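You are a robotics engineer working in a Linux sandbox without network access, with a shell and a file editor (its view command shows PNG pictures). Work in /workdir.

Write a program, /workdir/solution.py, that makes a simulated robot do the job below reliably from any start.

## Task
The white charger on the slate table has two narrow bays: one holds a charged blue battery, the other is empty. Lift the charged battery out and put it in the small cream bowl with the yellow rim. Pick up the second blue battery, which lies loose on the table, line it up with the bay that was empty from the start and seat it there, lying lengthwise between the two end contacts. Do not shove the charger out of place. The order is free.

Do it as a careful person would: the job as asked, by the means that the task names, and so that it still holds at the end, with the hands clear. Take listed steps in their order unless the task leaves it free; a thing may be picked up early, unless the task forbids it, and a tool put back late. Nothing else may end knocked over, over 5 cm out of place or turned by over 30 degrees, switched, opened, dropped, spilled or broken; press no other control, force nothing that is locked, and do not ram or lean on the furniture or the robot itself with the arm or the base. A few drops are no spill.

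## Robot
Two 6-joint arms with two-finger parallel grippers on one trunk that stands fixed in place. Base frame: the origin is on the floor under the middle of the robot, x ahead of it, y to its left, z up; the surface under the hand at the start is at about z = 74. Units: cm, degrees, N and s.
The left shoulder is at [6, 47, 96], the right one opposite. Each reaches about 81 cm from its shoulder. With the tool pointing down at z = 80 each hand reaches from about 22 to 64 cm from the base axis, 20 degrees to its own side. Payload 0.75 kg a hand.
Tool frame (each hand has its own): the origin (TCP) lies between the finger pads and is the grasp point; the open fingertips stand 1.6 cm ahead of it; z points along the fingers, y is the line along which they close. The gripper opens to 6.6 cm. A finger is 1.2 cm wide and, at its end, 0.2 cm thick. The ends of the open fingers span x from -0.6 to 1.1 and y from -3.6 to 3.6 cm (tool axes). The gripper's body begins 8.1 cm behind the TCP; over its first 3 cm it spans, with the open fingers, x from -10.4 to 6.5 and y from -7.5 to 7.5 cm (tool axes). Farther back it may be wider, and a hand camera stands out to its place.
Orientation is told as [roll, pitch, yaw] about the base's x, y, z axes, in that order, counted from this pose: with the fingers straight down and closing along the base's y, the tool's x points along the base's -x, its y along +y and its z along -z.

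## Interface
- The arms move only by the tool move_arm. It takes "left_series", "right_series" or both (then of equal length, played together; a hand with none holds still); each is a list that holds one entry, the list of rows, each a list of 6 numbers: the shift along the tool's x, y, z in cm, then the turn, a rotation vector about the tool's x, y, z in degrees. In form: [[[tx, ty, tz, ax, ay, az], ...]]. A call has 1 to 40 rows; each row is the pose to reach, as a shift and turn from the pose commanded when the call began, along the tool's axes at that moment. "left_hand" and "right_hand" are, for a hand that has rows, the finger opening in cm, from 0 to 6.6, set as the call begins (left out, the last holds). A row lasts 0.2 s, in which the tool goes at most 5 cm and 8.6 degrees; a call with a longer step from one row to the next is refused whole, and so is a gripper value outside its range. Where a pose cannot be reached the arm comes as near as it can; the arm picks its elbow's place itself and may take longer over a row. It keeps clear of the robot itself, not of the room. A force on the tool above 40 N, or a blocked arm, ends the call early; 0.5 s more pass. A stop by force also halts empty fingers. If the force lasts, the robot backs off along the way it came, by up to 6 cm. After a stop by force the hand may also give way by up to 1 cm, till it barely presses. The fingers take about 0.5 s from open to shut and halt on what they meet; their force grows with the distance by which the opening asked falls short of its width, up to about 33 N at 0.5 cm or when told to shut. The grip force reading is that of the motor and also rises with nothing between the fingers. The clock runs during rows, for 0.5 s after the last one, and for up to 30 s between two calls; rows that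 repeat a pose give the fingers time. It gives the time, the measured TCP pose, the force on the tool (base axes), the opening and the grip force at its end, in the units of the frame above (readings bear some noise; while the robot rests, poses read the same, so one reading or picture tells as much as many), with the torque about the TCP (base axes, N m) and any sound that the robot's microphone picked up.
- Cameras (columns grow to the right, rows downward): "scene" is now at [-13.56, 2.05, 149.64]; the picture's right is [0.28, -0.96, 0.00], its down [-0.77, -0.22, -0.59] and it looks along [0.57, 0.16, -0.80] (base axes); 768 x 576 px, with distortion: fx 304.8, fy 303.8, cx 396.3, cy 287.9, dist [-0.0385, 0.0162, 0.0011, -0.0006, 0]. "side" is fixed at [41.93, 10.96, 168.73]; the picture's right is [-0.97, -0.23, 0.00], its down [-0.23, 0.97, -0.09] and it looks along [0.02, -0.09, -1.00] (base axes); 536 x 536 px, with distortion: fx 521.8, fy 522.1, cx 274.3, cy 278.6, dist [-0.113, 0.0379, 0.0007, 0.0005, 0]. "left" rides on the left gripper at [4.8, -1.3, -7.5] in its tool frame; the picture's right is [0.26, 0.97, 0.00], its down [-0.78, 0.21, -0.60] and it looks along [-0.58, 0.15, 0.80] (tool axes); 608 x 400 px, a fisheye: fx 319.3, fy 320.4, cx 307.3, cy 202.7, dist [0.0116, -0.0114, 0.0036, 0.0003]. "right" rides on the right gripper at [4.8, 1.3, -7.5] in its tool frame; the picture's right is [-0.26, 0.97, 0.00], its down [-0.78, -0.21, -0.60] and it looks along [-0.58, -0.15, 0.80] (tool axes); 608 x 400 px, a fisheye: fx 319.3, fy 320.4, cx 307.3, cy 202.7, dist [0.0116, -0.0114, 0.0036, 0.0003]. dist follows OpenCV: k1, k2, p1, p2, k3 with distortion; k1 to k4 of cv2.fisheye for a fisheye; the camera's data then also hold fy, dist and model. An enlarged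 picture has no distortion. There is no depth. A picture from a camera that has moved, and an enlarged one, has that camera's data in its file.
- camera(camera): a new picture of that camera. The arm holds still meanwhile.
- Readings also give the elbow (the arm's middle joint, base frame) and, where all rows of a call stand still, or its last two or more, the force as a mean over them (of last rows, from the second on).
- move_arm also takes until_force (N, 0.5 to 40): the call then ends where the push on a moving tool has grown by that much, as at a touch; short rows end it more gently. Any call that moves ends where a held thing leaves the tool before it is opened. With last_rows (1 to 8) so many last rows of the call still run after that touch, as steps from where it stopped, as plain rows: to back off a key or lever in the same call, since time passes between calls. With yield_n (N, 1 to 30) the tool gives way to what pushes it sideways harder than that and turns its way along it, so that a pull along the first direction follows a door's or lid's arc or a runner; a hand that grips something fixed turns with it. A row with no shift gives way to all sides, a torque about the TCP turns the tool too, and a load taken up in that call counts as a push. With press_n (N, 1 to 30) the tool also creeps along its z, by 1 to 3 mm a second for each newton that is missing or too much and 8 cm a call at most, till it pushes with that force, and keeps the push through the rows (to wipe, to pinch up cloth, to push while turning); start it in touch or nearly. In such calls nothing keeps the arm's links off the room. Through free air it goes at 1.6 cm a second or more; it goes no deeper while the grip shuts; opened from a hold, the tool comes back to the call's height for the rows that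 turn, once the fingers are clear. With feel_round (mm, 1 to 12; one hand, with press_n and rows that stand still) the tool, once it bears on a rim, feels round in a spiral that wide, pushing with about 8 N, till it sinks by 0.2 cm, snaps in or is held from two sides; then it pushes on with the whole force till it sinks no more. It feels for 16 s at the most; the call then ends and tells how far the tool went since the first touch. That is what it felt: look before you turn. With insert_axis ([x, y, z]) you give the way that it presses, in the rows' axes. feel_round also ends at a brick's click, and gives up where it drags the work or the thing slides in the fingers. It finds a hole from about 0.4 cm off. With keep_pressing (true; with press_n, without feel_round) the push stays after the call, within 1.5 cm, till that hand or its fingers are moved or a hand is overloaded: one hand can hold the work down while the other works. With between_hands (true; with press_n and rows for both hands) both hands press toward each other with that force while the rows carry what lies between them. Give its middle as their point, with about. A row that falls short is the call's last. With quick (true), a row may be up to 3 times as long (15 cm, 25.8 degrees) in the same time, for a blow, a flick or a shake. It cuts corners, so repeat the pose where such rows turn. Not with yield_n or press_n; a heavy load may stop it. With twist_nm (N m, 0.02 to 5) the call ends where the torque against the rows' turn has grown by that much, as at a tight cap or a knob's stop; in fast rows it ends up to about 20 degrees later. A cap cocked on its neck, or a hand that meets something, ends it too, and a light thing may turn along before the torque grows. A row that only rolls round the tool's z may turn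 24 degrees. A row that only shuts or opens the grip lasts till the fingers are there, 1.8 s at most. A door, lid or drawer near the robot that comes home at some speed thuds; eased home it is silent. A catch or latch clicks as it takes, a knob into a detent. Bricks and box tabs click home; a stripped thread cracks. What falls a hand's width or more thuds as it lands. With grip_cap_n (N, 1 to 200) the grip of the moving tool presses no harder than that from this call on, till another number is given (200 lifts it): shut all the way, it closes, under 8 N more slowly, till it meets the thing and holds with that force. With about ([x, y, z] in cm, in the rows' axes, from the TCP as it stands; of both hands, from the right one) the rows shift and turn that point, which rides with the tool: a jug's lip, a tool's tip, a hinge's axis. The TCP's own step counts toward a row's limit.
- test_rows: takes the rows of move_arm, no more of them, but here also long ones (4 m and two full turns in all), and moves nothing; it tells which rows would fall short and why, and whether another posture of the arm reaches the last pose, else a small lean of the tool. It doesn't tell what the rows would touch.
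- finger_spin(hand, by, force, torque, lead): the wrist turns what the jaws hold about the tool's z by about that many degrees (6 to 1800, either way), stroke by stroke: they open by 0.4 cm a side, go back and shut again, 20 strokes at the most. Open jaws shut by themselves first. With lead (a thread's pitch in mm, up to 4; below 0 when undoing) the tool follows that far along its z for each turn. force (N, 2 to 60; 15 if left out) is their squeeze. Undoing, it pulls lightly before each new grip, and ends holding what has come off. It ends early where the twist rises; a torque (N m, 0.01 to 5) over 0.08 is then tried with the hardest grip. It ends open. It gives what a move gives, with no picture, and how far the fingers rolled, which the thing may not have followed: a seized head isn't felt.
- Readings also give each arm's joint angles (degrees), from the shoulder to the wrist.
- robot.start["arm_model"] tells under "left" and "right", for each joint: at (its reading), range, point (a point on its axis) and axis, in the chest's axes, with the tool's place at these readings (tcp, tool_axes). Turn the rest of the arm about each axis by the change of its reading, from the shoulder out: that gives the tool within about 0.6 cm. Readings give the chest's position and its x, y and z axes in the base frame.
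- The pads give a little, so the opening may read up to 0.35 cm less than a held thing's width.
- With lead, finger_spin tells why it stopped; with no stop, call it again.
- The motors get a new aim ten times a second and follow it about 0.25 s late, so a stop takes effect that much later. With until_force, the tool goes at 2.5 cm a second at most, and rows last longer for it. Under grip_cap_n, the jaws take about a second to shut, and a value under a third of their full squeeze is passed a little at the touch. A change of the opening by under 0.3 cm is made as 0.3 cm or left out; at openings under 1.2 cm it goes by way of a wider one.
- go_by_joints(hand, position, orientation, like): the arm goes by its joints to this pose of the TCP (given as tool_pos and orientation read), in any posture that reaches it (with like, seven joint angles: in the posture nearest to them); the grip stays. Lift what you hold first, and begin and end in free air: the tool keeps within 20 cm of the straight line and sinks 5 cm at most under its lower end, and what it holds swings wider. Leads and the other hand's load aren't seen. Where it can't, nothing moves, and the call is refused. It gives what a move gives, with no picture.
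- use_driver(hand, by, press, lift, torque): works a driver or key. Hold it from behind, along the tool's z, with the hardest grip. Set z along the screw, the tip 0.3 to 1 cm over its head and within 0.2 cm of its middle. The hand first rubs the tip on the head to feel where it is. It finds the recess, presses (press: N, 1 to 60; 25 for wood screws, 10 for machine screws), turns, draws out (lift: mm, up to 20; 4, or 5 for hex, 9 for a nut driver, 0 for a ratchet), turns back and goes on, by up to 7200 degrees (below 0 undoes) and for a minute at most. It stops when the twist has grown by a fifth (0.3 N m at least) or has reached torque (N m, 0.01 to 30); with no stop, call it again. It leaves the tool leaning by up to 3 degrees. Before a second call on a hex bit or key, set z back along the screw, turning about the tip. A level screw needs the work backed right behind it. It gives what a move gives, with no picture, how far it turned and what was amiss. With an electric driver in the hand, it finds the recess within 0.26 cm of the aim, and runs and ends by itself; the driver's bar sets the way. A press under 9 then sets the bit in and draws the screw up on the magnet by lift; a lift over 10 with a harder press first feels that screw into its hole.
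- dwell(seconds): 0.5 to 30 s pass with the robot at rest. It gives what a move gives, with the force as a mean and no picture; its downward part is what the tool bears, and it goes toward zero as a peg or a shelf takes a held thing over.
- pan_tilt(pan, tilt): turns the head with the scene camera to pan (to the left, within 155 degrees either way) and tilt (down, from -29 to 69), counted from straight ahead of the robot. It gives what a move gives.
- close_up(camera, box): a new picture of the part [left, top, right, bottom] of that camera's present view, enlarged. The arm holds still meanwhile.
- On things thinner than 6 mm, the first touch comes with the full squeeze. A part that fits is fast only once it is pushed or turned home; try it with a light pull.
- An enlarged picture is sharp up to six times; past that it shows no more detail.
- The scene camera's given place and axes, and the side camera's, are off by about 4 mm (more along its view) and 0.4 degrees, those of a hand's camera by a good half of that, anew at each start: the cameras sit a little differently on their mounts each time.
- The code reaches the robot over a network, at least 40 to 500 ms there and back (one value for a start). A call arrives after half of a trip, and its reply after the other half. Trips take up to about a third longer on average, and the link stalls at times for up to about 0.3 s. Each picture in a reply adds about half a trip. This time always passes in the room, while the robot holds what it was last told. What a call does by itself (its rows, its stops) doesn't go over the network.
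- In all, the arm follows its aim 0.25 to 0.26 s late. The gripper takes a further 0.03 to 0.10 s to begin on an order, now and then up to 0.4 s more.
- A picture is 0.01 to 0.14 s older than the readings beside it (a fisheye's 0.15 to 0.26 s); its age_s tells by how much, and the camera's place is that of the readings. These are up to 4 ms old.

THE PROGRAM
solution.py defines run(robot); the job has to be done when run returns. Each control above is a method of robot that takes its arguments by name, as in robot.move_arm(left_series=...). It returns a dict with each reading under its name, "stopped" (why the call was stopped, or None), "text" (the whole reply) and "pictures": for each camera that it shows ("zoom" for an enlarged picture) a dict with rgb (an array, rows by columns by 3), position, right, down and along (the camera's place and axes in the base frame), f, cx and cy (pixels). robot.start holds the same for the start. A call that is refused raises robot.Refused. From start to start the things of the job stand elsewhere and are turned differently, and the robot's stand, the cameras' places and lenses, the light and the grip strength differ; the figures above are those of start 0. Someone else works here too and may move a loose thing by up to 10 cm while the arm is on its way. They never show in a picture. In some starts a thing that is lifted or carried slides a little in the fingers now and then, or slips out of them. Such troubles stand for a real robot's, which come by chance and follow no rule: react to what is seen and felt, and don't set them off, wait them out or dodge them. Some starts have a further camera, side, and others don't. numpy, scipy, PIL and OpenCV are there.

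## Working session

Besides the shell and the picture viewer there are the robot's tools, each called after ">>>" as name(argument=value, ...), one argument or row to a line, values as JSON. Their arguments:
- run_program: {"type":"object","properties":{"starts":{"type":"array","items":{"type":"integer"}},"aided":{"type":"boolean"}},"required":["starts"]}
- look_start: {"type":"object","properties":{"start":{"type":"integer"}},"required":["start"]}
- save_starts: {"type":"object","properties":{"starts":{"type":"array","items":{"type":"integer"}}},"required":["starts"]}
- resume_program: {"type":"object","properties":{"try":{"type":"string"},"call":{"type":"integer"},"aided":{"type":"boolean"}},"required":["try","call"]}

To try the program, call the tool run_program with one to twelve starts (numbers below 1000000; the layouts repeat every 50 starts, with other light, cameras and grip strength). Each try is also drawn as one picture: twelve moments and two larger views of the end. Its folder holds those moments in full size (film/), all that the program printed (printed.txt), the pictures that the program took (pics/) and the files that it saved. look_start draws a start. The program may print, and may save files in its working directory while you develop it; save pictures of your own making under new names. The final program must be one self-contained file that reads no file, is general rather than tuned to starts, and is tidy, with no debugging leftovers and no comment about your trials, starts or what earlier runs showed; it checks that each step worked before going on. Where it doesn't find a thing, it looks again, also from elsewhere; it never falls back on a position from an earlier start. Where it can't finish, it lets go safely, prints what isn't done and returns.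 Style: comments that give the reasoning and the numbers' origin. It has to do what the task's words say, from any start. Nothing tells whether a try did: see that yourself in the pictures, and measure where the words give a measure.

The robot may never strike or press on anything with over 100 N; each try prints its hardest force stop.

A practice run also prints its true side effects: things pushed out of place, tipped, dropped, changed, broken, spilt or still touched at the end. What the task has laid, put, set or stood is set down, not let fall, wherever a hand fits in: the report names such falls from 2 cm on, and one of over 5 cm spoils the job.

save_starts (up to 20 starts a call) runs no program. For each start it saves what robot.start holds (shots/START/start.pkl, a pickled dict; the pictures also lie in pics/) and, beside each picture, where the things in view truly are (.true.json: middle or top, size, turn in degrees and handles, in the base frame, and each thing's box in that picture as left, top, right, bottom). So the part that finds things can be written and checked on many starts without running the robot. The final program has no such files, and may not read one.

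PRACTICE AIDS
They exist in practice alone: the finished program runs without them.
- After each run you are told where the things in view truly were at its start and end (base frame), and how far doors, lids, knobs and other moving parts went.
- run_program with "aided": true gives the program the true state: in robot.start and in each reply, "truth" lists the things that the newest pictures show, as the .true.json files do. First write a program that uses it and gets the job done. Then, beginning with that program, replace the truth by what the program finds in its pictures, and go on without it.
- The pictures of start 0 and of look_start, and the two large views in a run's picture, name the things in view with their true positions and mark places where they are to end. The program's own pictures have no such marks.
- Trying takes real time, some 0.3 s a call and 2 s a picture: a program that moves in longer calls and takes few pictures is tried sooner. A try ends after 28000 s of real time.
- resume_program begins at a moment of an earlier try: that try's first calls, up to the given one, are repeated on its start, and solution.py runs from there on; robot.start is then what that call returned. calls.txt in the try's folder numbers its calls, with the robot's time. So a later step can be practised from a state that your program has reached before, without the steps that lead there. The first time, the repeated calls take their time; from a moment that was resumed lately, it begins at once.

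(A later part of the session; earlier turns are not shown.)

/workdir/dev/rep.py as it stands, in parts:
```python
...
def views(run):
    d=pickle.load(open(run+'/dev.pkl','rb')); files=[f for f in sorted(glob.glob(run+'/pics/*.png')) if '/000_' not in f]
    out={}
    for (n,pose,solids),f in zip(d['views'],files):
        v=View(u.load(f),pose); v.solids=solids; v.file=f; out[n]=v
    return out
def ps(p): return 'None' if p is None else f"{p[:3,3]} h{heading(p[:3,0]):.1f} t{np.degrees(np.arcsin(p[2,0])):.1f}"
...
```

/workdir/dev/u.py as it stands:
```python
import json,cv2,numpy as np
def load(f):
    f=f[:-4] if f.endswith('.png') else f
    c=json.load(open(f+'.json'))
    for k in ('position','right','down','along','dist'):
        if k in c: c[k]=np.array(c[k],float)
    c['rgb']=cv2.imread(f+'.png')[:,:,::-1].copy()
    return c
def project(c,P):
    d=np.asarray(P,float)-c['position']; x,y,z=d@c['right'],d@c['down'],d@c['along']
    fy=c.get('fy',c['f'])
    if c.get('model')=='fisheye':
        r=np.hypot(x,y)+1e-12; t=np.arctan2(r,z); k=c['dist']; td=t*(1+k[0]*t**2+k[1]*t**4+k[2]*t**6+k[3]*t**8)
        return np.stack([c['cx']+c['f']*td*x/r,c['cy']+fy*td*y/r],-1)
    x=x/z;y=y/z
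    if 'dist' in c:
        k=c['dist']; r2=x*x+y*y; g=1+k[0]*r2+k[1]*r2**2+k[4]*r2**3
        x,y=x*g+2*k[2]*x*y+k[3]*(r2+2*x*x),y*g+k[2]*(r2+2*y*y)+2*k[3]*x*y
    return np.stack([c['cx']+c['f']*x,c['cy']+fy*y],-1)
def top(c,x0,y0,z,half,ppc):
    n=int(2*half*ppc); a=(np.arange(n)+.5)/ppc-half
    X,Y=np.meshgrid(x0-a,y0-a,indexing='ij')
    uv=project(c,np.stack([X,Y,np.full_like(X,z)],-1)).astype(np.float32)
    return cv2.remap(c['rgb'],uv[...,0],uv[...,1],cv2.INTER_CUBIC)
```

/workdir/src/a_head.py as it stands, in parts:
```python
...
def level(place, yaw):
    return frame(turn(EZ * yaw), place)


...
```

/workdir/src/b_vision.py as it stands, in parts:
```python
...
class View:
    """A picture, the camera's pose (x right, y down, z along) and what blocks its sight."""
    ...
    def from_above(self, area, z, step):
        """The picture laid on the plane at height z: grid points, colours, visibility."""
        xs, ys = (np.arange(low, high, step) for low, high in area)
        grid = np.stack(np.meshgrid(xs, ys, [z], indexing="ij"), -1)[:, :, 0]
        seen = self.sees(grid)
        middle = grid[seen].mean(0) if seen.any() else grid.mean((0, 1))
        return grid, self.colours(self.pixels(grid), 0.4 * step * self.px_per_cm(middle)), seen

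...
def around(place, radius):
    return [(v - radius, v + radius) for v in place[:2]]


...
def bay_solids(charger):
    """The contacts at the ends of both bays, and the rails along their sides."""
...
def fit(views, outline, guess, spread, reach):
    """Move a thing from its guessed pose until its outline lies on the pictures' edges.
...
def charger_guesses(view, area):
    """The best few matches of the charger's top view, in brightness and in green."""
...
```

```bash
cd /workdir && cat src/d_job.py
```

```text
# ---- Grips and postures ---------------------------------------------------------------
# Points on the underside of the gripper's body, on its camera and halfway up the fingers.
BODY = np.vstack([corners(np.linspace(-10.7, 6.2, 8), np.linspace(-7.5, 7.5, 7), [-9.7]),
                  corners((3.5, 6.0), (-2.8, 0, 2.8), [-8.4]),
                  corners((-2.0, 1.4), (-3.4, 3.4), [-4.5])])


def finger_ends(hand, opening):
    reach = opening / 2 + TIP_THICK
    return apply(hand, corners((-TIP_HALF, TIP_HALF), (-reach, reach), [0]))


def cell_bottom(cell):
    return apply(cell, corners(np.linspace(-CELL_HALF, CELL_HALF, 3), [0], [0])) - EZ * CELL_R


def grip_for(yaw, pitch):
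    """A cell's pose in a hand that leans along it. The lower corner of the fingers' ends
    comes 0.45 past the axis: well round the cell, yet short of the table."""
    lean = np.sin(np.radians(pitch))
    place = turn(EZ * yaw) @ [-0.6 * lean, 0, TIP_HALF * abs(lean) - 0.45]
    return inv(frame(leaning(yaw, pitch), place))


def backed(hand, distance):
    return hand @ frame(place=EZ * -distance)


def kept_above(hand, z, opening):
    """The hand, backed off as far as it takes to keep its fingers above a height."""
    return backed(hand, max(0, z - finger_ends(hand, opening)[:, 2].min()) / -hand[2, 2])


def with_rolls(cell, rolls, easy_roll, cost=0):
    """Ways to hold a round cell at one pose, as (cost, cell pose)."""
    return [(cost + (roll / easy_roll) ** 2, rolled(cell, roll)) for roll in rolls]


# ---- The job --------------------------------------------------------------------------
class Job:
    def __init__(self, robot):
        self.robot = robot
        readings = dict(robot.start)
        self.arms = [Arm(robot, name, readings) for name in ("left", "right")]
        self.charger = self.bowl = None
        self.bay = None         # the loose cell's goal, in the charger frame
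        self.cells = {"loose": None, "charged": None}       # where they were last seen
        self.missing = set(self.cells)
        self.false_alarms = []

    def other(self, arm):
        return self.arms[arm is self.arms[0]]

    # -- what stands where
    def on_charger(self, points, margin=0.0):
        local = apply(inv(self.charger), points)
        return (abs(local[..., :2]) < np.add(CHARGER_HALF, margin)).all(-1)

    def ground(self, points):
        """The height of whatever is under the points, with some room at the sides."""
        heights = np.full(len(points), CORD_H if self.charger is None or self.bowl is None else 0.0)
        if self.bowl is not None:
            r = np.linalg.norm(points[:, :2] - self.bowl[:2, 3], axis=1)
            wall = BOWL_FLOOR + (BOWL_H - BOWL_FLOOR) * np.minimum(r / (BOWL_R - 1), 1) ** 2
            heights = np.maximum(heights, wall * (r < BOWL_R + 1.5))
        if self.charger is not None:
            heights = np.maximum(heights, (CHARGER_H + 2 * CELL_R) * self.on_charger(points, 1))
        return np.where(points[:, 0] < DECK_X + 1.5, DECK_Z, TABLE_Z + heights)

    def clearance(self, points):
        return (points[:, 2] - self.ground(points)).min()

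    def behind_charger(self, points):
        """Where the cord may be."""
        x, y, _ = apply(inv(self.charger), points).T
        return (x > CHARGER_HALF[0]) & (x < 25) & (abs(y) < 8)

    def bay_of(self, cell):
        """The pose of the bay, in the charger frame, in which the cell is seated, or None."""
        local = inv(self.charger) @ cell
        bay = level([BAY_X, np.copysign(BAY_Y, local[1, 3]), CELL_R], 0)
        # Resting on a contact or a rail would lift an end by 0.5 at least.
        straight = (abs(local[1:3, 0]) * 2 * CELL_HALF < 0.45).all()
        inside = (abs(local[:3, 3] - bay[:3, 3]) < [0.4, 0.35, 0.28]).all()
        return bay if straight and inside else None

    def done(self, name):
        if name in self.missing:
            return False
        if name == "charged":
            return apart(self.cells[name], self.bowl) < BOWL_R - 1.5
        bay = self.bay_of(self.cells[name])
        return bay is not None and apart(bay, self.bay) < 1

    # -- getting about
    def travel(self, arm, goal):
        """Rise, cross over and come down. A cell is carried low, in case it slips."""
        margin, pace = (4.0, 3.0) if arm.held is None else (1.8, 1.8)
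        start, first, last = arm.hand, arm.joints, arm.joints_for(goal)
        if last is None:
            raise Trouble(f"the {arm.name} arm cannot reach its goal")
        way = goal[:3, 3] - start[:3, 3]
        rows = max(np.linalg.norm(way) / pace, abs(last - first).max() / (2.4 * pace))
        if rows < 0.5:
            return arm.move(goal)
        path, lifts = [], []
        for share in [0, *eased(rows)]:
            # Turning as the joints would keeps the roll joint within its range.
            hand = frame(arm.hand_at(first + (last - first) * share)[:3, :3],
                         start[:3, 3] + way * share)
            points = np.vstack([apply(hand, BODY), finger_ends(hand, arm.reading("opening"))]
                               + ([] if arm.held is None else [cell_bottom(hand @ arm.held)]))
            room = self.clearance(points)
            if self.charger is not None:
                over_cord = points[self.behind_charger(points), 2] - TABLE_Z - CORD_H + margin
                room = min([room, *over_cord])
            path.append(hand)
            lifts.append(max(0, margin - room))
        lifts = maximum_filter1d(lifts, 5)      # the arm cuts corners by a row or two
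        lifts = np.minimum(np.maximum.accumulate(lifts), np.maximum.accumulate(lifts[::-1])[::-1])
        hands, height = [], 0
        for hand, lift in zip(path, lifts):
            steps = int(abs(lift - height) / pace) + 1
            hands += [shifted(hand, EZ * z) for z in np.linspace(height, lift, steps + 1)[1:]]
            height = lift
        arm.follow(hands + [shifted(goal, EZ * height * (1 - share))
                            for share in eased(height / 1.0) if height])

    def park(self, arm):
        """High and to the side, out of the way of the other arm and of the head camera."""
        spot = frame(DOWN, [36, 36 * arm.side, 104])
        if abs(change_between(arm.hand, spot)).max() > 6:
            self.travel(arm, spot)
        arm.settle_aim()

    def cheapest(self, arm, held, goals):
        """Of the (cost, cell pose) goals, the best one for this arm and grip."""
        best = np.inf, None
        for cost, cell in sorted(goals, key=lambda goal: goal[0]):
            if cost >= best[0]:
                break
            hand = cell @ inv(held)
            room = self.clearance(apply(hand, BODY))
            if room > 0.7:
                cost += max(0, 1 - room / 3) + arm.strain(hand)
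                if self.on_charger(cell[:3, 3]) and hand[:3, 0] @ self.charger[:3, 0] > 0:
                    cost += 4       # the camera would miss the display, its best landmark
                if cost < best[0]:
                    cost += 0.5 * arm.strain(shifted(hand, EZ * 5))
                best = min(best, (cost, cell), key=lambda goal: goal[0])
        return best

    def goal_for(self, arm, goals):
        goal = self.cheapest(arm, arm.held, goals)[1]
        if goal is None:
            raise Trouble("the cell cannot be put down the way it is held")
        return goal

    # -- looking
    def overviews(self):
        """Views of the table: from the fixed cameras, then from the hands, high up."""
        for camera in ("scene", "side"):
            if camera in self.robot.start["pictures"]:
                for arm in self.arms:
                    self.park(arm)
                whole = View(self.robot.camera(camera=camera)["pictures"][camera])
                box = whole.box_round(corners(*WORK_AREA, (TABLE_Z, TABLE_Z + BOWL_H)), False)
                yield View(self.robot.close_up(camera=camera, box=box)["pictures"]["zoom"])
        for arm in self.arms:
            for x, y, yaw in ((22, 26, 0), (24, 6, 0), (40, 14, -40), (48, 28, -20), (40, 22, -130)):
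                self.travel(arm, frame(leaning(yaw * arm.side, 0), [x + 6, y * arm.side, 94]))
                yield arm.look()
            self.park(arm)

    def solids(self):
        return self.arms[0].solids() + self.arms[1].solids() + bay_solids(self.charger)

    def take_bearings(self, arm, view, search=False):
        """Fit the charger in a hand's view. That tells where the hand truly is or, if
        this is known already and the difference is large, where the charger has gone."""
        view.solids = self.solids() + [cell_solid(a.hand @ a.held) for a in self.arms
                                       if a.held is not None]
        seen = None
        if arm.calibrated:
            seen = fit_charger(view, self.charger, [0.5, 0.5, 0.5, 2, 2, 2], 0.7)
        if seen is None and search:
            seen = find_charger(view, around(self.charger[:3, 3], 20))
        if seen is not None:
            if arm.calibrated and apart(seen, self.charger) > 1.2:
                self.charger_is_at(seen[:3, 3], heading(seen[:3, 0]))
            arm.correct(seen, self.charger)
            arm.calibrated = True
        view.pose, view.solids = arm.hand @ arm.camera, self.solids()
        return seen is not None

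    def charger_is_at(self, place, yaw):
        charger = level([*place[:2], TABLE_Z + CHARGER_H], yaw)
        for name, cell in self.cells.items():
            if cell is not None and self.on_charger(cell[:3, 3]):
                self.cells[name] = charger @ inv(self.charger) @ cell
        self.charger = charger

    def look(self, arm):
        view = arm.look()
        if self.on_charger(arm.hand[:3, 3], 1):
            self.take_bearings(arm, view)
        view.solids = self.solids()
        return view

    def inspect(self, arm):
        """An enlarged view of the charger from the arm's side, with bearings taken."""
        middle, posts = apply(self.charger, [BAY_X / 2, 0, 0]), []
        for across, off_square in itertools.product((90, -90), range(-45, 46, 15)):
            # From 30 cm and 42 degrees up, the sight passes under the other gripper's body.
            yaw = heading(self.charger[:3, 0]) + across + off_square
            rotation = leaning(yaw, 33)
            eye = middle + turn(EZ * yaw) @ [-22.3, 0, 20.1]
            post = frame(rotation, eye - rotation @ arm.camera[:3, 3])
            posts.append((arm.strain(post) + (off_square / 20) ** 2, post))
        cost, post = min(posts, key=lambda option: option[0])
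        if cost == np.inf:
            raise Trouble(f"the {arm.name} camera cannot get a view of the charger")
        if abs(change_between(arm.hand, post)).max() > 6:
            self.travel(arm, post)
        # Uncalibrated, the camera may be 6 degrees off, which is 3 cm at this distance.
        for spare in (1 if arm.calibrated else 4, 10):
            half_x, half_y = np.add(CHARGER_HALF, spare)
            box = corners((-half_x, half_x), (-half_y, half_y), (0, 3))
            view = arm.look(apply(self.charger, box))
            if self.take_bearings(arm, view, search=True):
                return view
        raise Trouble("the charger is not where it was")

    def cells_on_charger(self, arm):
        """White on white is hard to see, but a cell fits between the contacts one way only.
        The height is taken as that of a seated cell; one that lies higher seems askew."""
        view, cells = self.inspect(arm), []
        for cell in find_cells(view, around(self.charger[:3, 3], 8), self.charger[2, 3] + CELL_R):
            if self.on_charger(cell[:3, 3]):
                cell = min(cell, flipped(cell),
                           key=lambda c: abs((inv(self.charger) @ c)[0, 3] - BAY_X))
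                cells.append(refind_cell(view, cell, 0.01))
        return [cell for cell in cells if cell is not None]

    def survey(self):
        """Find everything afresh, with more and more views until it is found."""
        for_charger, for_bowl, for_cells = itertools.tee(self.overviews(), 3)
        for view in for_charger:
            seen = find_charger(view, WORK_AREA)
            if seen is not None:    # a picture tells direction better than distance
                top = along_sight(view, seen[:3, 3], TABLE_Z + CHARGER_H)
                self.charger_is_at(top, heading(seen[:3, 0]))
                break
        else:
            raise Trouble("the charger is nowhere to be seen")
        for view in for_bowl:
            bowl = find_bowl(view, WORK_AREA)
            if bowl is not None:
                self.bowl = bowl
                break
        else:
            raise Trouble("the bowl is nowhere to be seen")
        cells = self.cells_on_charger(min(self.arms, key=lambda arm: -arm.side * self.bowl[1, 3]))
        while len(cells) < 2 and (view := next(for_cells, None)):
            doubted = self.false_alarms if view.lens.get("model") != "fisheye" else []
            for cell in find_cells(view, WORK_AREA, TABLE_Z + CELL_R):
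                if apart(cell, self.bowl) < BOWL_R:
                    cell[:3, 3] = along_sight(view, cell[:3, 3], cell[2, 3] + BOWL_FLOOR)
                raised = along_sight(view, cell[:3, 3], cell[2, 3] + CHARGER_H)
                if not self.on_charger(raised) and all(apart(cell, c) > 2 for c in cells + doubted):
                    cells.append(cell)
        self.tell_apart(cells[:2])

    def tell_apart(self, cells):
        """The cells look alike. At first the charged one is the one in a bay; later each
        is the one nearer to where it was last seen or held."""
        if self.bay is None:
            bays = [self.bay_of(cell) for cell in cells]
            if len(cells) < 2 or bays[0] is None or bays[1] is not None:
                raise Trouble("there is not one cell in a bay and one on the table")
            self.bay = level(bays[0][:3, 3] * [1, -1, 1],
                             180 * (cells[0][:3, 0] @ self.charger[:3, 0] < 0))
            names = "charged", "loose"
        else:
            names = min(itertools.permutations(self.cells, len(cells)), key=lambda names: sum(
                apart(self.cells[name], cell) for name, cell in zip(names, cells)))
        self.cells.update(zip(names, cells))
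        self.missing = set(self.cells) - set(names)

    def cell_near(self, arm, expected, radius=0):
        """The exact pose of the cell that is expected here, or at most radius away."""
        view, guesses = self.look(arm), [expected]
        if radius:
            found = find_cells(view, around(expected[:3, 3], radius + 4), expected[2, 3])
            guesses = [cell for cell in found if not self.on_charger(cell[:3, 3])] + guesses
        # In a bay the rails blur the cell's sides, and with them its distance.
        height_doubt = 0.5 if self.bay_of(expected) is None else 0.01
        for guess in guesses:
            cell = refind_cell(view, guess, height_doubt, either_way=radius > 0)
            if cell is not None and apart(cell, expected) < radius + 2:
                return cell
        raise Trouble("the cell is not where it was expected")

    def check_hold(self, arm):
        """Measure how the cell sits in the fingers, where it may have slid or swung."""
        if not arm.holds():
            raise Trouble("the cell is not in the fingers")
        view = self.look(arm)
        changes = corners(np.arange(-1.5, 1.6, 0.25), [0], (-0.4, 0, 0.4),
                          [0], range(-30, 31, 6), [0])
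        cell = fit_cell(view, arm.hand @ arm.held, changes, [0.5, 0.1, 0.4, 0.01, 8, 2])
        if cell is not None:
            arm.note_hold(cell)
        return view

    def watch(self, arm):
        """The held cell's pose in the charger frame. Its own hand looks along it, the
        other hand across it, and both take their bearings from the charger."""
        across, along = self.inspect(self.other(arm)), self.check_hold(arm)
        across.solids = self.solids()
        cell, hits, in_sight = fit([along, across], cell_outline, arm.hand @ arm.held,
                                   [0.3, 0.2, 0.3, 0.01, 4, 2], 0.25)
        if hits < 0.45 * in_sight:
            raise Trouble("the held cell cannot be made out")
        arm.note_hold(cell)
        return inv(self.charger) @ cell

    # -- where a cell may go, as lists of (cost, cell pose)
    def bay_goals(self):
        """The same way round as the charged cell lay, if that is not much harder."""
        return [goal for yaw, cost in ((0, 0), (180, 2)) for goal in with_rolls(
            self.charger @ self.bay @ level([0, 0, 0], yaw), range(-20, 21, 5), 15, cost)]

    def bowl_goals(self):
        place = self.bowl[:3, 3] + EZ * (BOWL_FLOOR + CELL_R)
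        return [goal for yaw in range(0, 360, 20)
                for goal in with_rolls(level(place, yaw), (-15, 0, 15), 20)]

    def table_goals(self):
        """Free spots that both arms reach, well in from the table's near edge."""
        spots = []
        for spot in corners(range(30, 43, 2), range(-14, 15, 2), [TABLE_Z + CELL_R]):
            ring = spot + 5 * unit(corners((-1, 0, 1), (-1, 0, 1), [0]))
            if self.ground(ring).max() == TABLE_Z:
                reach = max(np.linalg.norm(spot - arm.points[1]) for arm in self.arms)
                spots.append((reach, spot))
        goals = []
        for _, spot in sorted(spots, key=lambda option: option[0])[:8]:
            for yaw in range(-60, 120, 30):
                cell = level(spot, yaw)
                cost = sum(min(self.cheapest(arm, grip_for(0, pitch), with_rolls(cell, (-8, 0, 8), 10))[0]
                               for pitch in (-15, 0, 15)) for arm in self.arms)
                goals += with_rolls(cell, (-10, 0, 10), 15, cost)
                goals += with_rolls(level(spot, yaw + 180), (-10, 0, 10), 15, cost)
        return goals

    def plan(self, cell, goals):
        """The best arm, grip and roll to take the cell to one of the goals, or None."""
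        in_bay = cell[2, 3] > TABLE_Z + CHARGER_H   # a rail stops the lower finger early
        picks = with_rolls(cell, range(-9, 10, 3), 5) if in_bay else with_rolls(cell, range(-15, 16, 5), 10)
        best = np.inf, None
        for pitch, yaw, arm in itertools.product((15, 20, 10, 25, 5, 30, 35, 0, -10, -20, -30),
                                                 (0, 180), self.arms):
            grip = grip_for(yaw, pitch)
            cost, pick = self.cheapest(arm, grip, picks)
            cost += ((pitch - 10) / 25) ** 2
            if cost < best[0]:
                cost += self.cheapest(arm, grip, goals)[0]
            if cost < best[0]:
                best = cost, (arm, grip, rotvec_of(rolled(cell, 0)[:3, :3].T @ pick[:3, :3])[0])
        return best[1]

    # -- handling
    def pick(self, name, arm, grip, roll):
        """Close in on the cell, looking anew at each step. False if it has been moved."""
        expected = self.cells[name]
        # In a bay the fingers come down onto the rails; elsewhere they stop 0.2 short.
        in_bay = expected[2, 3] > TABLE_Z + CHARGER_H
        opening, floor = (1.9, RAIL_H) if in_bay else (3.0, 0.2)

        def hand_at(cell):
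            return kept_above(rolled(cell, roll) @ inv(grip), cell[2, 3] - CELL_R + floor, opening)

        arm.set_fingers(opening)
        self.travel(arm, backed(hand_at(expected), 6))
        try:
            cell = self.cell_near(arm, expected, 0 if in_bay else 11)
        except Trouble:
            self.false_alarms.append(expected)
            raise
        self.cells[name] = cell
        if apart(cell, expected) > 2.5 or cell[:3, 0] @ expected[:3, 0] < 0.95:
            return False
        for back in (2.5, 1.1):     # the fingers pass the cell's top at about 0.9
            arm.move(backed(hand_at(cell), back))
            cell = self.cell_near(arm, cell)
        arm.home_in(backed(hand_at(cell), 0.8), 0.3, 0.1)
        for _ in range(3):
            arm.inch(hand_at(cell))
            cell = self.cell_near(arm, cell)
            miss = apply(inv(rolled(cell, 0)), [arm.hand[:3, 3], hand_at(cell)[:3, 3]])
            if (abs(miss[0] - miss[1]) < [0.5, 0.15, 0.12]).all():
                break
        arm.set_fingers(0)
        if not arm.holds():
            raise Trouble("the fingers did not shut on the cell")
        arm.note_hold(cell)
        arm.held[1, 3] = 0      # the fingers centre it
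        arm.move(shifted(arm.hand, EZ * 2.2), pace=0.4)
        self.check_hold(arm)
        return True

    def release(self, arm):
        """Open just wide enough to come free, and draw back along the fingers."""
        cell, arm.held = arm.hand @ arm.held, None
        arm.set_fingers(2.3)
        arm.move(backed(arm.hand, 5))
        return cell

    def seat(self, name, arm):
        """Line the cell up just above the contacts, lower it between them and let go."""
        goal = inv(self.charger) @ self.goal_for(arm, self.bay_goals())

        def hand_for(height):
            return shifted(self.charger @ goal, EZ * height) @ inv(arm.held)

        hover = CONTACT_H + 0.4
        self.travel(arm, hand_for(hover + 1.6))
        for _ in range(8):
            cell = self.watch(arm)
            if cell[2, 3] > CELL_R + hover + 0.8 or cell[2, 3] < CELL_R + hover - 0.3 \
                    or cell[:3, 0] @ goal[:3, 0] < np.cos(np.radians(2.5)):
                arm.move(hand_for(hover + 0.3), pace=0.3)
            elif (abs(cell - goal)[:3, 3] < [0.08, 0.15, hover + 0.25]).all():
                arm.inch(kept_above(hand_for(0.05), self.charger[2, 3] + RAIL_H + 0.12, 1.7))
                if cell_bottom(self.watch(arm))[:, 2].max() < CONTACT_H - 0.35:
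                    break       # both ends are down between the contacts
                arm.move(hand_for(hover + 0.3), pace=0.3)
            arm.home_in(hand_for(hover), 0.05, 0.1)
        else:
            raise Trouble("the cell does not go into the bay")
        self.cells[name] = self.release(arm)
        cells = self.cells_on_charger(self.other(arm))
        if not cells:
            raise Trouble("the cell is no longer on the charger")
        self.cells[name] = min(cells, key=lambda cell: apart(cell, self.cells[name]))

    def put_in_bowl(self, name, arm):
        goal = self.goal_for(arm, self.bowl_goals())
        self.travel(arm, shifted(goal, EZ * (BOWL_H + 1.5)) @ inv(arm.held))
        view = self.check_hold(arm)
        view.solids.append(cell_solid(arm.hand @ arm.held))
        bowl = find_bowl(view, around(self.bowl[:3, 3], 12))
        if bowl is None:
            raise Trouble("the bowl is not where it was")
        self.bowl = bowl
        self.travel(arm, shifted(self.goal_for(arm, self.bowl_goals()), EZ * 0.1) @ inv(arm.held))
        self.cells[name] = self.release(arm)
        self.cells[name] = self.cell_near(arm, self.cells[name], 4)

    def lay_down(self, name, arm, goals):
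        """Set the cell on the table. The soft arm allows aiming 0.2 too low, to be sure."""
        goal = self.goal_for(arm, goals)
        self.travel(arm, shifted(goal, EZ * 1.8) @ inv(arm.held))
        self.check_hold(arm)
        arm.move(shifted(goal, EZ * -0.2) @ inv(arm.held), pace=0.4)
        self.cells[name] = self.release(arm)
        self.cells[name] = self.cell_near(arm, self.cells[name], 4)

    def carry(self, name):
        """Take a cell to its goal or, if no one grip will do, to a handier spot."""
        goals = self.bay_goals() if name == "loose" else self.bowl_goals()
        plan, spots = self.plan(self.cells[name], goals), None
        if plan is None:
            spots = self.table_goals()
            plan = self.plan(self.cells[name], spots)
        if plan is None:
            raise Trouble(f"the {name} cell is out of reach")
        arm = plan[0]
        if name == "loose" and spots is None:
            self.inspect(self.other(arm))
        else:
            self.park(self.other(arm))
        if not arm.calibrated:
            self.inspect(arm)
        try:
            if not self.pick(name, *plan):
                return
            if spots is not None:
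                self.lay_down(name, arm, spots)
            elif name == "loose":
                self.seat(name, arm)
            else:
                self.put_in_bowl(name, arm)
        except (Trouble, self.robot.Refused):
            self.let_go(name, arm)
            raise

    def let_go(self, name, arm):
        """After trouble: never drop a cell that is still held, but lay it on the table."""
        if arm.held is not None:
            self.cells[name] = arm.hand @ arm.held
            if arm.holds():
                with contextlib.suppress(Trouble, self.robot.Refused):
                    arm.move(shifted(arm.hand, EZ * 2))
                    arm.settle_aim()
                    self.lay_down(name, arm, self.table_goals())
        arm.held = None
        if arm.shut:
            arm.set_fingers(2.6)

    def prepare(self):
        self.robot.pan_tilt(pan=0, tilt=52)
        for arm in self.arms:
            if arm.reading("opening") < WIDE_OPEN - 0.1:
                arm.set_fingers(WIDE_OPEN)
            if not arm.calibrate_camera():
                self.park(arm)
                arm.calibrate_camera()

    def work(self):
        """One round: look at everything, then do what is left. True if nothing was."""
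        self.survey()
        left = [name for name in self.cells if not self.done(name) and name not in self.missing]
        for name in left:
            for _ in range(4):
                self.carry(name)
                if self.done(name):
                    break
        return not left


def run(robot):
    job = Job(robot)
    job.prepare()
    for _ in range(8):
        try:
            if job.work():
                break
        except (Trouble, robot.Refused) as trouble:
            print(f"Looking again: {trouble}.")
    for arm in job.arms:
        with contextlib.suppress(Trouble, robot.Refused):
            job.park(arm)
    for name, goal in (("loose", "seated in the empty bay"), ("charged", "in the bowl")):
        print(f"{'Done' if job.done(name) else 'NOT DONE'}: the {name} cell {goal}.")
```

```bash
cd /workdir && cat dev/trace.py; echo ------; cat dev/build.py; echo ------; cat dev/rep.py; echo ------; cat dev/sumr.py; echo -----; cat dev/show.py; echo -----; cat dev/t_mv.py; ls runs | tail -20; nproc
```

```text
# ---- development wrapper: logs only ----
import pickle, time
_run = run
def run(robot):
    np.set_printoptions(precision=2,suppress=True,linewidth=200,floatmode='fixed',sign=' ')
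    f=open('dev.txt','w'); state={'n':0,'truth':None,'t':0}; moves=[]; views=[]; thumbs=[]
    def P(*a): print(f"{state['t']:6.1f}",*a,file=f,flush=True)
    def ps(p): return 'None' if p is None else f"{p[:3,3]} h{heading(p[:3,0]):.1f} t{np.degrees(np.arcsin(p[2,0])):.1f}"
    class R:
        start=robot.start; Refused=robot.Refused
        def __getattr__(s,k):
            def call(**kw):
                o=getattr(robot,k)(**kw); state['n']+=1; state['t']=o.get('time_s',state['t'])
                if o.get('stopped'): P('STOPPED',o['stopped'])
                for c,p in (o.get('pictures') or {}).items(): p['n']=state['n']
                if o.get('truth') and o.get('pictures'):
                    P('      truth',[(t['centre'],t['yaw'],t['tilt']) for t in o['truth'] if t['name'].startswith('rech')])
                return o
            return call
    g=globals(); _fit=fit
    def fit2(vs,outline,guess,spread,reach):
        pose,hits,n=_fit(vs,outline,guess,spread,reach); v=vs[-1]
        P(f"    fit#{v.lens.get('n')} {outline.__name__[:-8]}{'2'*(len(vs)>1)} {hits}/{n}",ps(pose),'moved',change_between(guess,pose))
        e=apply(inv(pose),v.eye); pts=apply(pose,outline(e,e)[0]); px=v.pixels(pts); seen=v.sees(pts)
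        lo=px.min(0); hi=px.max(0); c=(lo+hi)/2; h=max((hi-lo).max()*0.62,20); k=150/h
        im=cv2.warpAffine(np.ascontiguousarray(v.lens['rgb'][:,:,::-1]),np.array([[k,0,150-k*c[0]],[0,k,150-k*c[1]]]),(300,300),flags=cv2.INTER_CUBIC)
        for q,s in zip(px,seen): cv2.circle(im,tuple(int(x) for x in ((q-c)*k+150)*16),14,(0,255,0) if s else (0,0,255),-1,cv2.LINE_AA,4)
        cv2.putText(im,f"#{v.lens.get('n')} {hits}/{n}",(3,14),0,0.5,(0,255,255),1); thumbs.append(im)
        return pose,hits,n
    g['fit']=fit2
    _vi=View.__init__
    def vi(s,picture,pose=None,solids=()):
        _vi(s,picture,pose,solids)
        if 'n' in picture: views.append((picture['n'],s))
    View.__init__=vi
    _fb=find_bowl
    def fb(v,a):
        b=_fb(v,a); P(f"    bowl#{v.lens.get('n')}",ps(b)); return b
    g['find_bowl']=fb
    _fc=find_cells
    def fc(v,a,z):
        c=_fc(v,a,z); P(f"    cells#{v.lens.get('n')}",[ps(x)+f" L{cell_likeness(v,[x])[0]:.2f}" for x in c]); return c
    g['find_cells']=fc
    def wrapm(cls,name,show):
        old=getattr(cls,name)
        def new(s,*a,**k):
            t0=time.process_time()
            if cls is Job and name in('survey','carry','seat','put_in_bowl','lay_down','pick','let_go'): P(name.upper(),*[x if isinstance(x,str) else x.name for x in a if isinstance(x,(str,Arm))])
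            try: r=old(s,*a,**k)
            except Exception as e:
                if name in('carry','survey'): P('TROUBLE',repr(e))
                raise
            if show: P(' ',name,show(s,r,*a,**k),f'({time.process_time()-t0:.1f}s)' if time.process_time()-t0>1 else '')
            return r
        setattr(cls,name,new)
    for n in ('move','inch'): wrapm(Arm,n,lambda s,r,goal,**k:f"{s.name} err {change_between(goal,s.hand)}")
    wrapm(Job,'travel',lambda s,r,arm,goal:f"{arm.name} to {goal[:3,3]} err {change_between(goal,arm.hand)} q {arm.joints.round().astype(int)}")
    wrapm(Arm,'correct',lambda s,r,a,b:f"{s.name} by {change_between(a,b)} off {s.offsets} shift {s.shift}")
    wrapm(Arm,'set_fingers',lambda s,r,o:f"{s.name} {o} -> {s.reading('opening')} F {s.reading('finger_force')}")
    wrapm(Job,'check_hold',lambda s,r,arm:f"held {arm.held[:3,3]} axis {arm.held[:3,0]} open {arm.reading('opening')}")
    wrapm(Job,'watch',lambda s,r,arm:f"in bay frame {ps(inv(level(s.bay[:3,3],0))@r)} held {arm.held[:3,3]} {arm.held[:3,0]}")
    wrapm(Job,'plan',lambda s,r,cell,goals:'None' if r is None else f"{r[0].name} grip axis {r[1][:3,0]} pitch {np.degrees(np.arcsin(abs(r[1][2,0]))):.0f} roll {r[2]:.0f}")
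    wrapm(Job,'survey',lambda s,r:f"charger {ps(s.charger)} bowl {ps(s.bowl)} "+' '.join(f'{k} {ps(v)}' for k,v in s.cells.items())+f' missing {s.missing}')
    for n in('carry','seat','put_in_bowl','lay_down','pick','let_go'): wrapm(Job,n,None)
    _drive=Arm.drive
    def drive(s,goals):
        q0,a0,t0=s.joints,s.aim,state['t']; _drive(s,goals); moves.append((s.name,q0,a0,np.array(goals),s.aim,s.joints,t0,state['t']))
    Arm.drive=drive
    try: _run(R())
    finally:
        pickle.dump(dict(moves=moves,views=[(n,v.pose,v.solids) for n,v in views]),open('dev.pkl','wb'))
        while len(thumbs)%6: thumbs.append(np.zeros((300,300,3),np.uint8))
        for k in range(0,len(thumbs),24):
            t=thumbs[k:k+24]; cv2.imwrite(f'fits{k//24}.png',np.vstack([np.hstack(t[i:i+6]) for i in range(0,len(t),6)]))
------
import sys,glob
src=[open(f).read().strip('\n') for f in sorted(glob.glob('src/[a-z]_*.py'))]
text='\n\n\n'.join(src)+'\n'
for extra in sys.argv[1:]: text+='\n\n'+open(extra).read()
open('solution.py','w').write(text); compile(text,'solution.py','exec'); print(len(text.splitlines()),'lines')
------
import sys,pickle,glob,re,time; sys.path.insert(0,'dev')
exec('\n'.join(open(f).read() for f in sorted(glob.glob('src/[a-z]_*.py'))))
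import u
np.set_printoptions(precision=2,suppress=True,linewidth=200,floatmode='fixed',sign=' ')
def views(run):
    d=pickle.load(open(run+'/dev.pkl','rb')); files=[f for f in sorted(glob.glob(run+'/pics/*.png')) if '/000_' not in f]
    out={}
    for (n,pose,solids),f in zip(d['views'],files):
        v=View(u.load(f),pose); v.solids=solids; v.file=f; out[n]=v
    return out
def ps(p): return 'None' if p is None else f"{p[:3,3]} h{heading(p[:3,0]):.1f} t{np.degrees(np.arcsin(p[2,0])):.1f}"
def thumb(v,pose,outline,size=400,margin=0.7):
    e=apply(inv(pose),v.eye); pts=apply(pose,outline(e,e)[0]); px=v.pixels(pts); seen=v.sees(pts)
    lo=px.min(0); hi=px.max(0); c=(lo+hi)/2; h=max((hi-lo).max()*margin,20); k=size/2/h
    im=cv2.warpAffine(np.ascontiguousarray(v.lens['rgb'][:,:,::-1]),np.array([[k,0,size/2-k*c[0]],[0,k,size/2-k*c[1]]]),(size,size),flags=cv2.INTER_CUBIC)
    for q,s in zip(px,seen): cv2.circle(im,tuple(int(x) for x in ((q-c)*k+size/2)*16),14,(0,255,0) if s else (0,0,255),-1,cv2.LINE_AA,4)
    return im
------
import sys,re,glob
for run in sys.argv[1:]:
    print('==',run); T=open(run+'/dev.txt').read().splitlines()
    for l in T:
        if re.search(r'STOPPED|TROUBLE|LET_GO|CARRY|  plan [lr]',l): print('  ',l[:150].replace('stopped in row','row').replace('; the commanded pose is now the measured one',''))
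        elif 'watch in' in l: print('  ',l[:66])
        elif 'check_hold' in l and '-v' in __import__('os').environ.get('V',''): print('  ',l[:100])
    print('  ',open(run+'/printed.txt').read().strip().splitlines()[-2:])
-----
exec(open('dev/rep.py').read())
run=sys.argv[1]; V=views(run); ims=[]
for n in map(int,sys.argv[3:]):
    v=V[n]; im=np.ascontiguousarray(v.lens['rgb'][:,:,::-1]); im=cv2.resize(im,(int(im.shape[1]*520/im.shape[0]),520),interpolation=cv2.INTER_CUBIC)
    c=np.zeros((520,790,3),np.uint8); c[:,:im.shape[1]]=im[:,:790]; cv2.putText(c,f'#{n}',(3,18),0,0.7,(0,255,255),2); ims.append(c); print(n,v.file)
while len(ims)%2: ims.append(ims[0]*0)
cv2.imwrite(sys.argv[2],np.vstack([np.hstack(ims[i:i+2]) for i in range(0,len(ims),2)]))
-----
import pickle,sys,numpy as np
np.set_printoptions(precision=2,suppress=True,linewidth=220,floatmode='fixed',sign=' ')
M=pickle.load(open(sys.argv[1]+'/dev.pkl','rb'))['moves']
for name,q0,a0,g,a1,q1,t0,t1 in M[int(sys.argv[2]):int(sys.argv[3])]:
    f=lambda v:' '.join(f'{x:5.2f}' if abs(x)<9.9 else f'{x:5.0f}' for x in v)
    print(f'{t0:5.0f} {name[0]} n{len(g):2d} want',f(g[-1]-q0),'| err',f(q1-g[-1]),'| lag',f(a1-q1))
003_start0
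004_start3
005_start1
005_start9
006_start1
006_start9
007_start7
008_start7
009_start7
010_start7
011_start7
012_start0
012_start1
012_start2
012_start3
012_start4
012_start5
012_start6
012_start8
2
```

```bash
cd /workdir && head -c 6000 runs/012_start8/dev.txt; ls runs/012_start8 runs/012_start8/pics | head -50
```

```text
   1.3       truth [([51.2, -12.1, 76.7], -90.0, 9), ([54.8, -34.6, 74.7], 60.0, 0)]
   1.3     fit#2 finger 101/102 [ 33.65  10.40  97.88] h179.6 t0.4 moved [ 0.11 -0.00  0.04  0.11  0.11 -0.43]
   1.3       truth [([51.2, -12.1, 76.7], -90.0, 9), ([54.8, -34.6, 74.7], 60.0, 0)]
   1.3     fit#3 finger 88/102 [ 48.33 -32.49  95.61] h-179.8 t0.8 moved [ 0.02 -0.05 -0.17 -0.10  0.03  0.24]
   1.3 SURVEY
   6.0   travel left to [  36.00   36.00  104.00] err [ 0.10 -0.06 -0.49  0.34  0.89 -0.16] q [20 -6 99  0 88 20] 
   9.8   travel right to [ 36.00 -36.00 104.00] err [ 0.04 -0.04 -0.32 -0.12  0.56  0.04] q [20 -6 99  0 88 20] 
  10.7       truth [([51.2, -12.1, 76.7], -90.0, 9), ([54.8, -34.6, 74.7], 60.0, 0)]
  10.7       truth [([51.2, -12.1, 76.7], -90.0, 9), ([54.8, -34.6, 74.7], 60.0, 0)]
  10.7     fit#9 charger 167/170 [ 49.73 -10.10  76.07] h0.3 t0.5 moved [-0.27 -0.10  0.07  0.04 -0.47  0.29]
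  10.7     bowl#9 [ 53.25  11.50  74.00] h0.0 t0.0
  16.8   travel left to [ 51.77   3.40  90.98] err [-0.06 -0.02 -0.10  0.38  0.17 -0.33] q [ 35  47  48  29  67 -62] 
  16.8       truth [([51.2, -12.1, 76.7], -90.0, 9), ([54.8, -34.6, 74.7], 60.0, 0)]
  16.8     fit#11 charger 114/168 [ 42.67 -11.00  76.81] h-178.2 t-0.3 moved [ 0.08  1.11  0.81 -1.63 -0.45 -4.22]
  16.8   correct left by [  7.12   0.89  -0.81  -0.57   2.57 178.49] off [  9.19   2.41   1.75 -53.40  32.64 188.60] shift [ -8.18 -40.25   3.89] 
  16.8     cells#11 []
  16.8     cells#9 ['[ 53.04 -12.51  74.72] h0.0 t0.0 L0.89', '[ 54.36 -34.54  74.72] h152.0 t0.0 L0.69']
  16.8 TROUBLE Trouble('the left arm cannot reach its goal')
  16.8 SURVEY
  16.8 TROUBLE Trouble('the left arm cannot reach its goal')
  16.8 SURVEY
  16.8 TROUBLE Trouble('the left arm cannot reach its goal')
  16.8 SURVEY
  16.8 TROUBLE Trouble('the left arm cannot reach its goal')
  16.8 SURVEY
  16.8 TROUBLE Trouble('the left arm cannot reach its goal')
  16.8 SURVEY
  16.8 TROUBLE Trouble('the left arm cannot reach its goal')
  16.8 SURVEY
  16.8 TROUBLE Trouble('the left arm cannot reach its goal')
  16.8 SURVEY
  16.8 TROUBLE Trouble('the left arm cannot reach its goal')
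runs/012_start8:
calls.txt
dev.pkl
dev.txt
film
film.png
fits0.png
pics
printed.txt
solution.py

runs/012_start8/pics:
000_left.json
000_left.png
000_right.json
000_right.png
000_scene.json
000_scene.png
000_side.json
000_side.png
002_left.json
002_left.png
003_right.json
003_right.png
009_scene.json
009_scene.png
010_zoom.json
010_zoom.png
013_zoom.json
013_zoom.png
```

```bash
cd /workdir && python3 dev/show.py runs/012_start8 /tmp/a.png 9 11
```

```text
9 runs/012_start8/pics/010_zoom.png
11 runs/012_start8/pics/013_zoom.png
```

View /tmp/a.png

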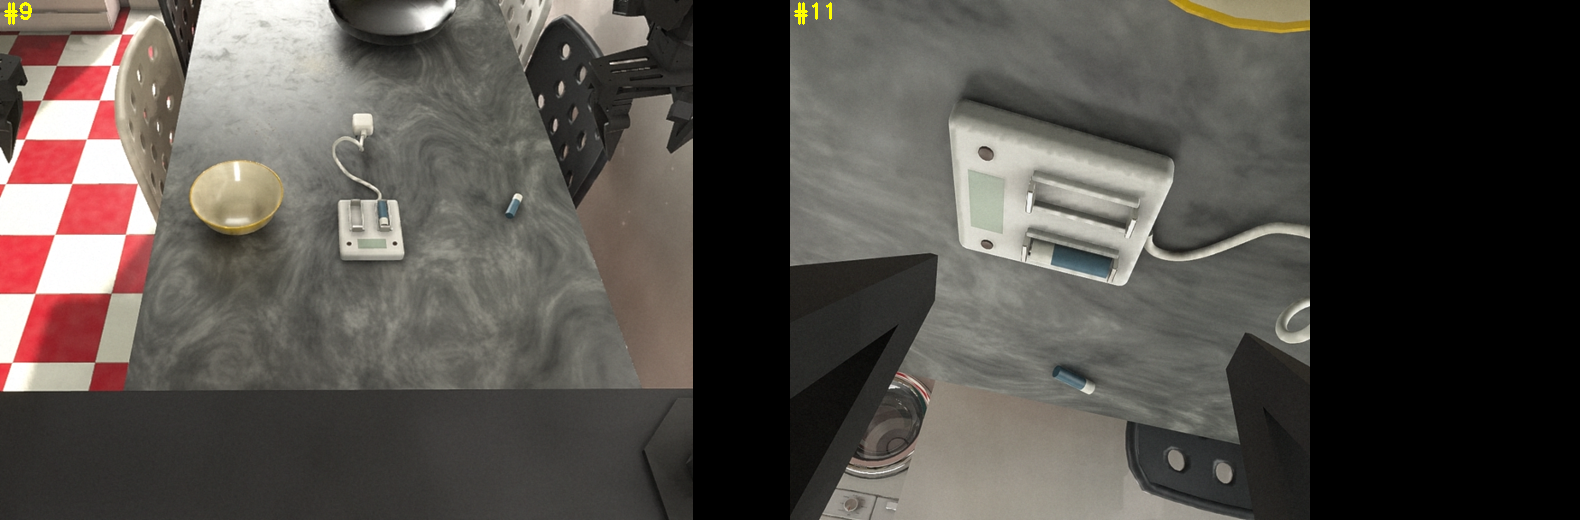

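```bash
cd /workdir && cat > /tmp/t1.py <<'E'
exec(open('dev/rep.py').read())
V=views('runs/012_start8'); v=V[11]
print(v.pose, len(v.solids))
import json
lens=v.lens
v2=View(lens)  # told pose
ch=level([49.73,-10.1,76],0.3)
v2.solids=[]
for g in charger_guesses(v2,around(ch[:3,3],20)):
    p,h,n=fit([v2],charger_outline,g,[1,1,1,4,4,4],1.0); print(ps(g),'->',ps(p),h,n)
v2.solids=bay_solids(ch)
for g in charger_guesses(v2,around(ch[:3,3],20)):
    p,h,n=fit([v2],charger_outline,g,[1,1,1,4,4,4],1.0); print(ps(g),'->',ps(p),h,n)
grid,col,seen=v2.from_above(around(ch[:3,3],20),76,0.1)
cv2.imwrite('/tmp/a.png',(col*(0.5+0.5*seen[...,None]))[::-1,::-1,::-1].clip(0,255).astype(np.uint8))
E
python3 /tmp/t1.py
```

```text
[[ -0.99  -0.16  -0.04  39.57]
 [ -0.09   0.37   0.92 -30.45]
 [ -0.13   0.91  -0.38  96.63]
 [  0.00   0.00   0.00   1.00]] 16
[ 50.13 -12.10  76.00] h0.0 t0.0 -> [ 50.34 -10.97  77.01] h1.7 t0.7 200 200
[ 50.13 -11.70  76.00] h6.0 t0.0 -> [ 50.34 -10.97  77.01] h1.7 t0.7 200 200
[ 50.13 -11.70  76.00] h12.0 t0.0 -> [ 50.34 -10.97  77.01] h1.7 t0.7 200 200
[ 42.13 -12.10  76.00] h180.0 t0.0 -> [ 42.65 -11.16  76.95] h-178.4 t-0.5 114 167
[ 42.13 -12.10  76.00] h180.0 t0.0 -> [ 42.65 -11.16  76.95] h-178.4 t-0.5 114 167
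[ 42.53 -12.50  76.00] h-174.0 t0.0 -> [ 42.65 -11.18  76.94] h-178.3 t-0.5 114 168
[ 42.53 -12.90  76.00] h-168.0 t0.0 -> [ 42.64 -11.21  76.92] h-178.3 t-0.4 114 168
[ 42.53 -11.70  76.00] h174.0 t0.0 -> [ 42.65 -11.14  76.97] h-178.4 t-0.6 114 178
```

View /tmp/a.png

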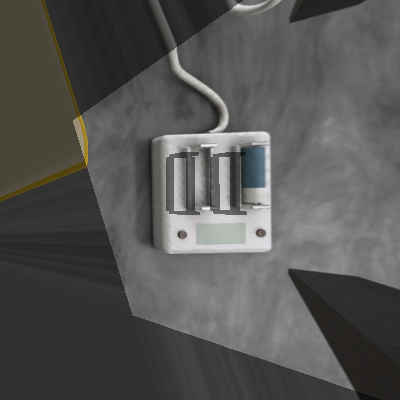

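```bash
cd /workdir && grep -h "fit#.* charger" runs/011*/dev.txt runs/012*/dev.txt | awk '{split($4,a,"/"); printf "%.2f %d %d\n", a[1]/(a[2]+0.001), a[1], a[2]}' | sort -n | awk '{r[NR]=$0} END{print NR; for(i=1;i<=25;i++) print r[i]}' ; echo; grep -h "correct" runs/011*/dev.txt runs/012*/dev.txt | cut -c1-80 | awk '{print}' | sed 's/\[/ /;s/\]/ /' | awk '{d=sqrt($5^2+$6^2+$7^2); a=sqrt($8^2+$9^2+$10^2); printf "%.2f %.2f\n", d, a}' | sort -n | tail -22
```

```text
185
0.68 114 168
0.77 103 133
0.82 116 142
0.83 143 173
0.87 118 135
0.87 118 136
0.87 141 163
0.88 125 142
0.89 104 117
0.89 133 149
0.89 159 178
0.90 110 122
0.90 110 122
0.90 130 144
0.90 160 178
0.91 108 119
0.91 117 128
0.91 125 138
0.91 165 182
0.91 181 198
0.92 108 118
0.92 110 120
0.92 162 176
0.92 181 197
0.92 181 197

0.35 0.10
0.36 0.29
0.38 0.42
0.40 0.77
0.42 1.69
0.43 0.95
0.49 1.45
0.58 1.01
0.60 3.27
0.64 1.24
0.84 2.73
0.86 5.03
0.87 3.68
1.17 4.61
1.30 2.98
1.32 4.24
1.53 5.45
2.10 4.22
2.20 4.38
2.39 4.89
3.25 5.06
7.22 178.51
```

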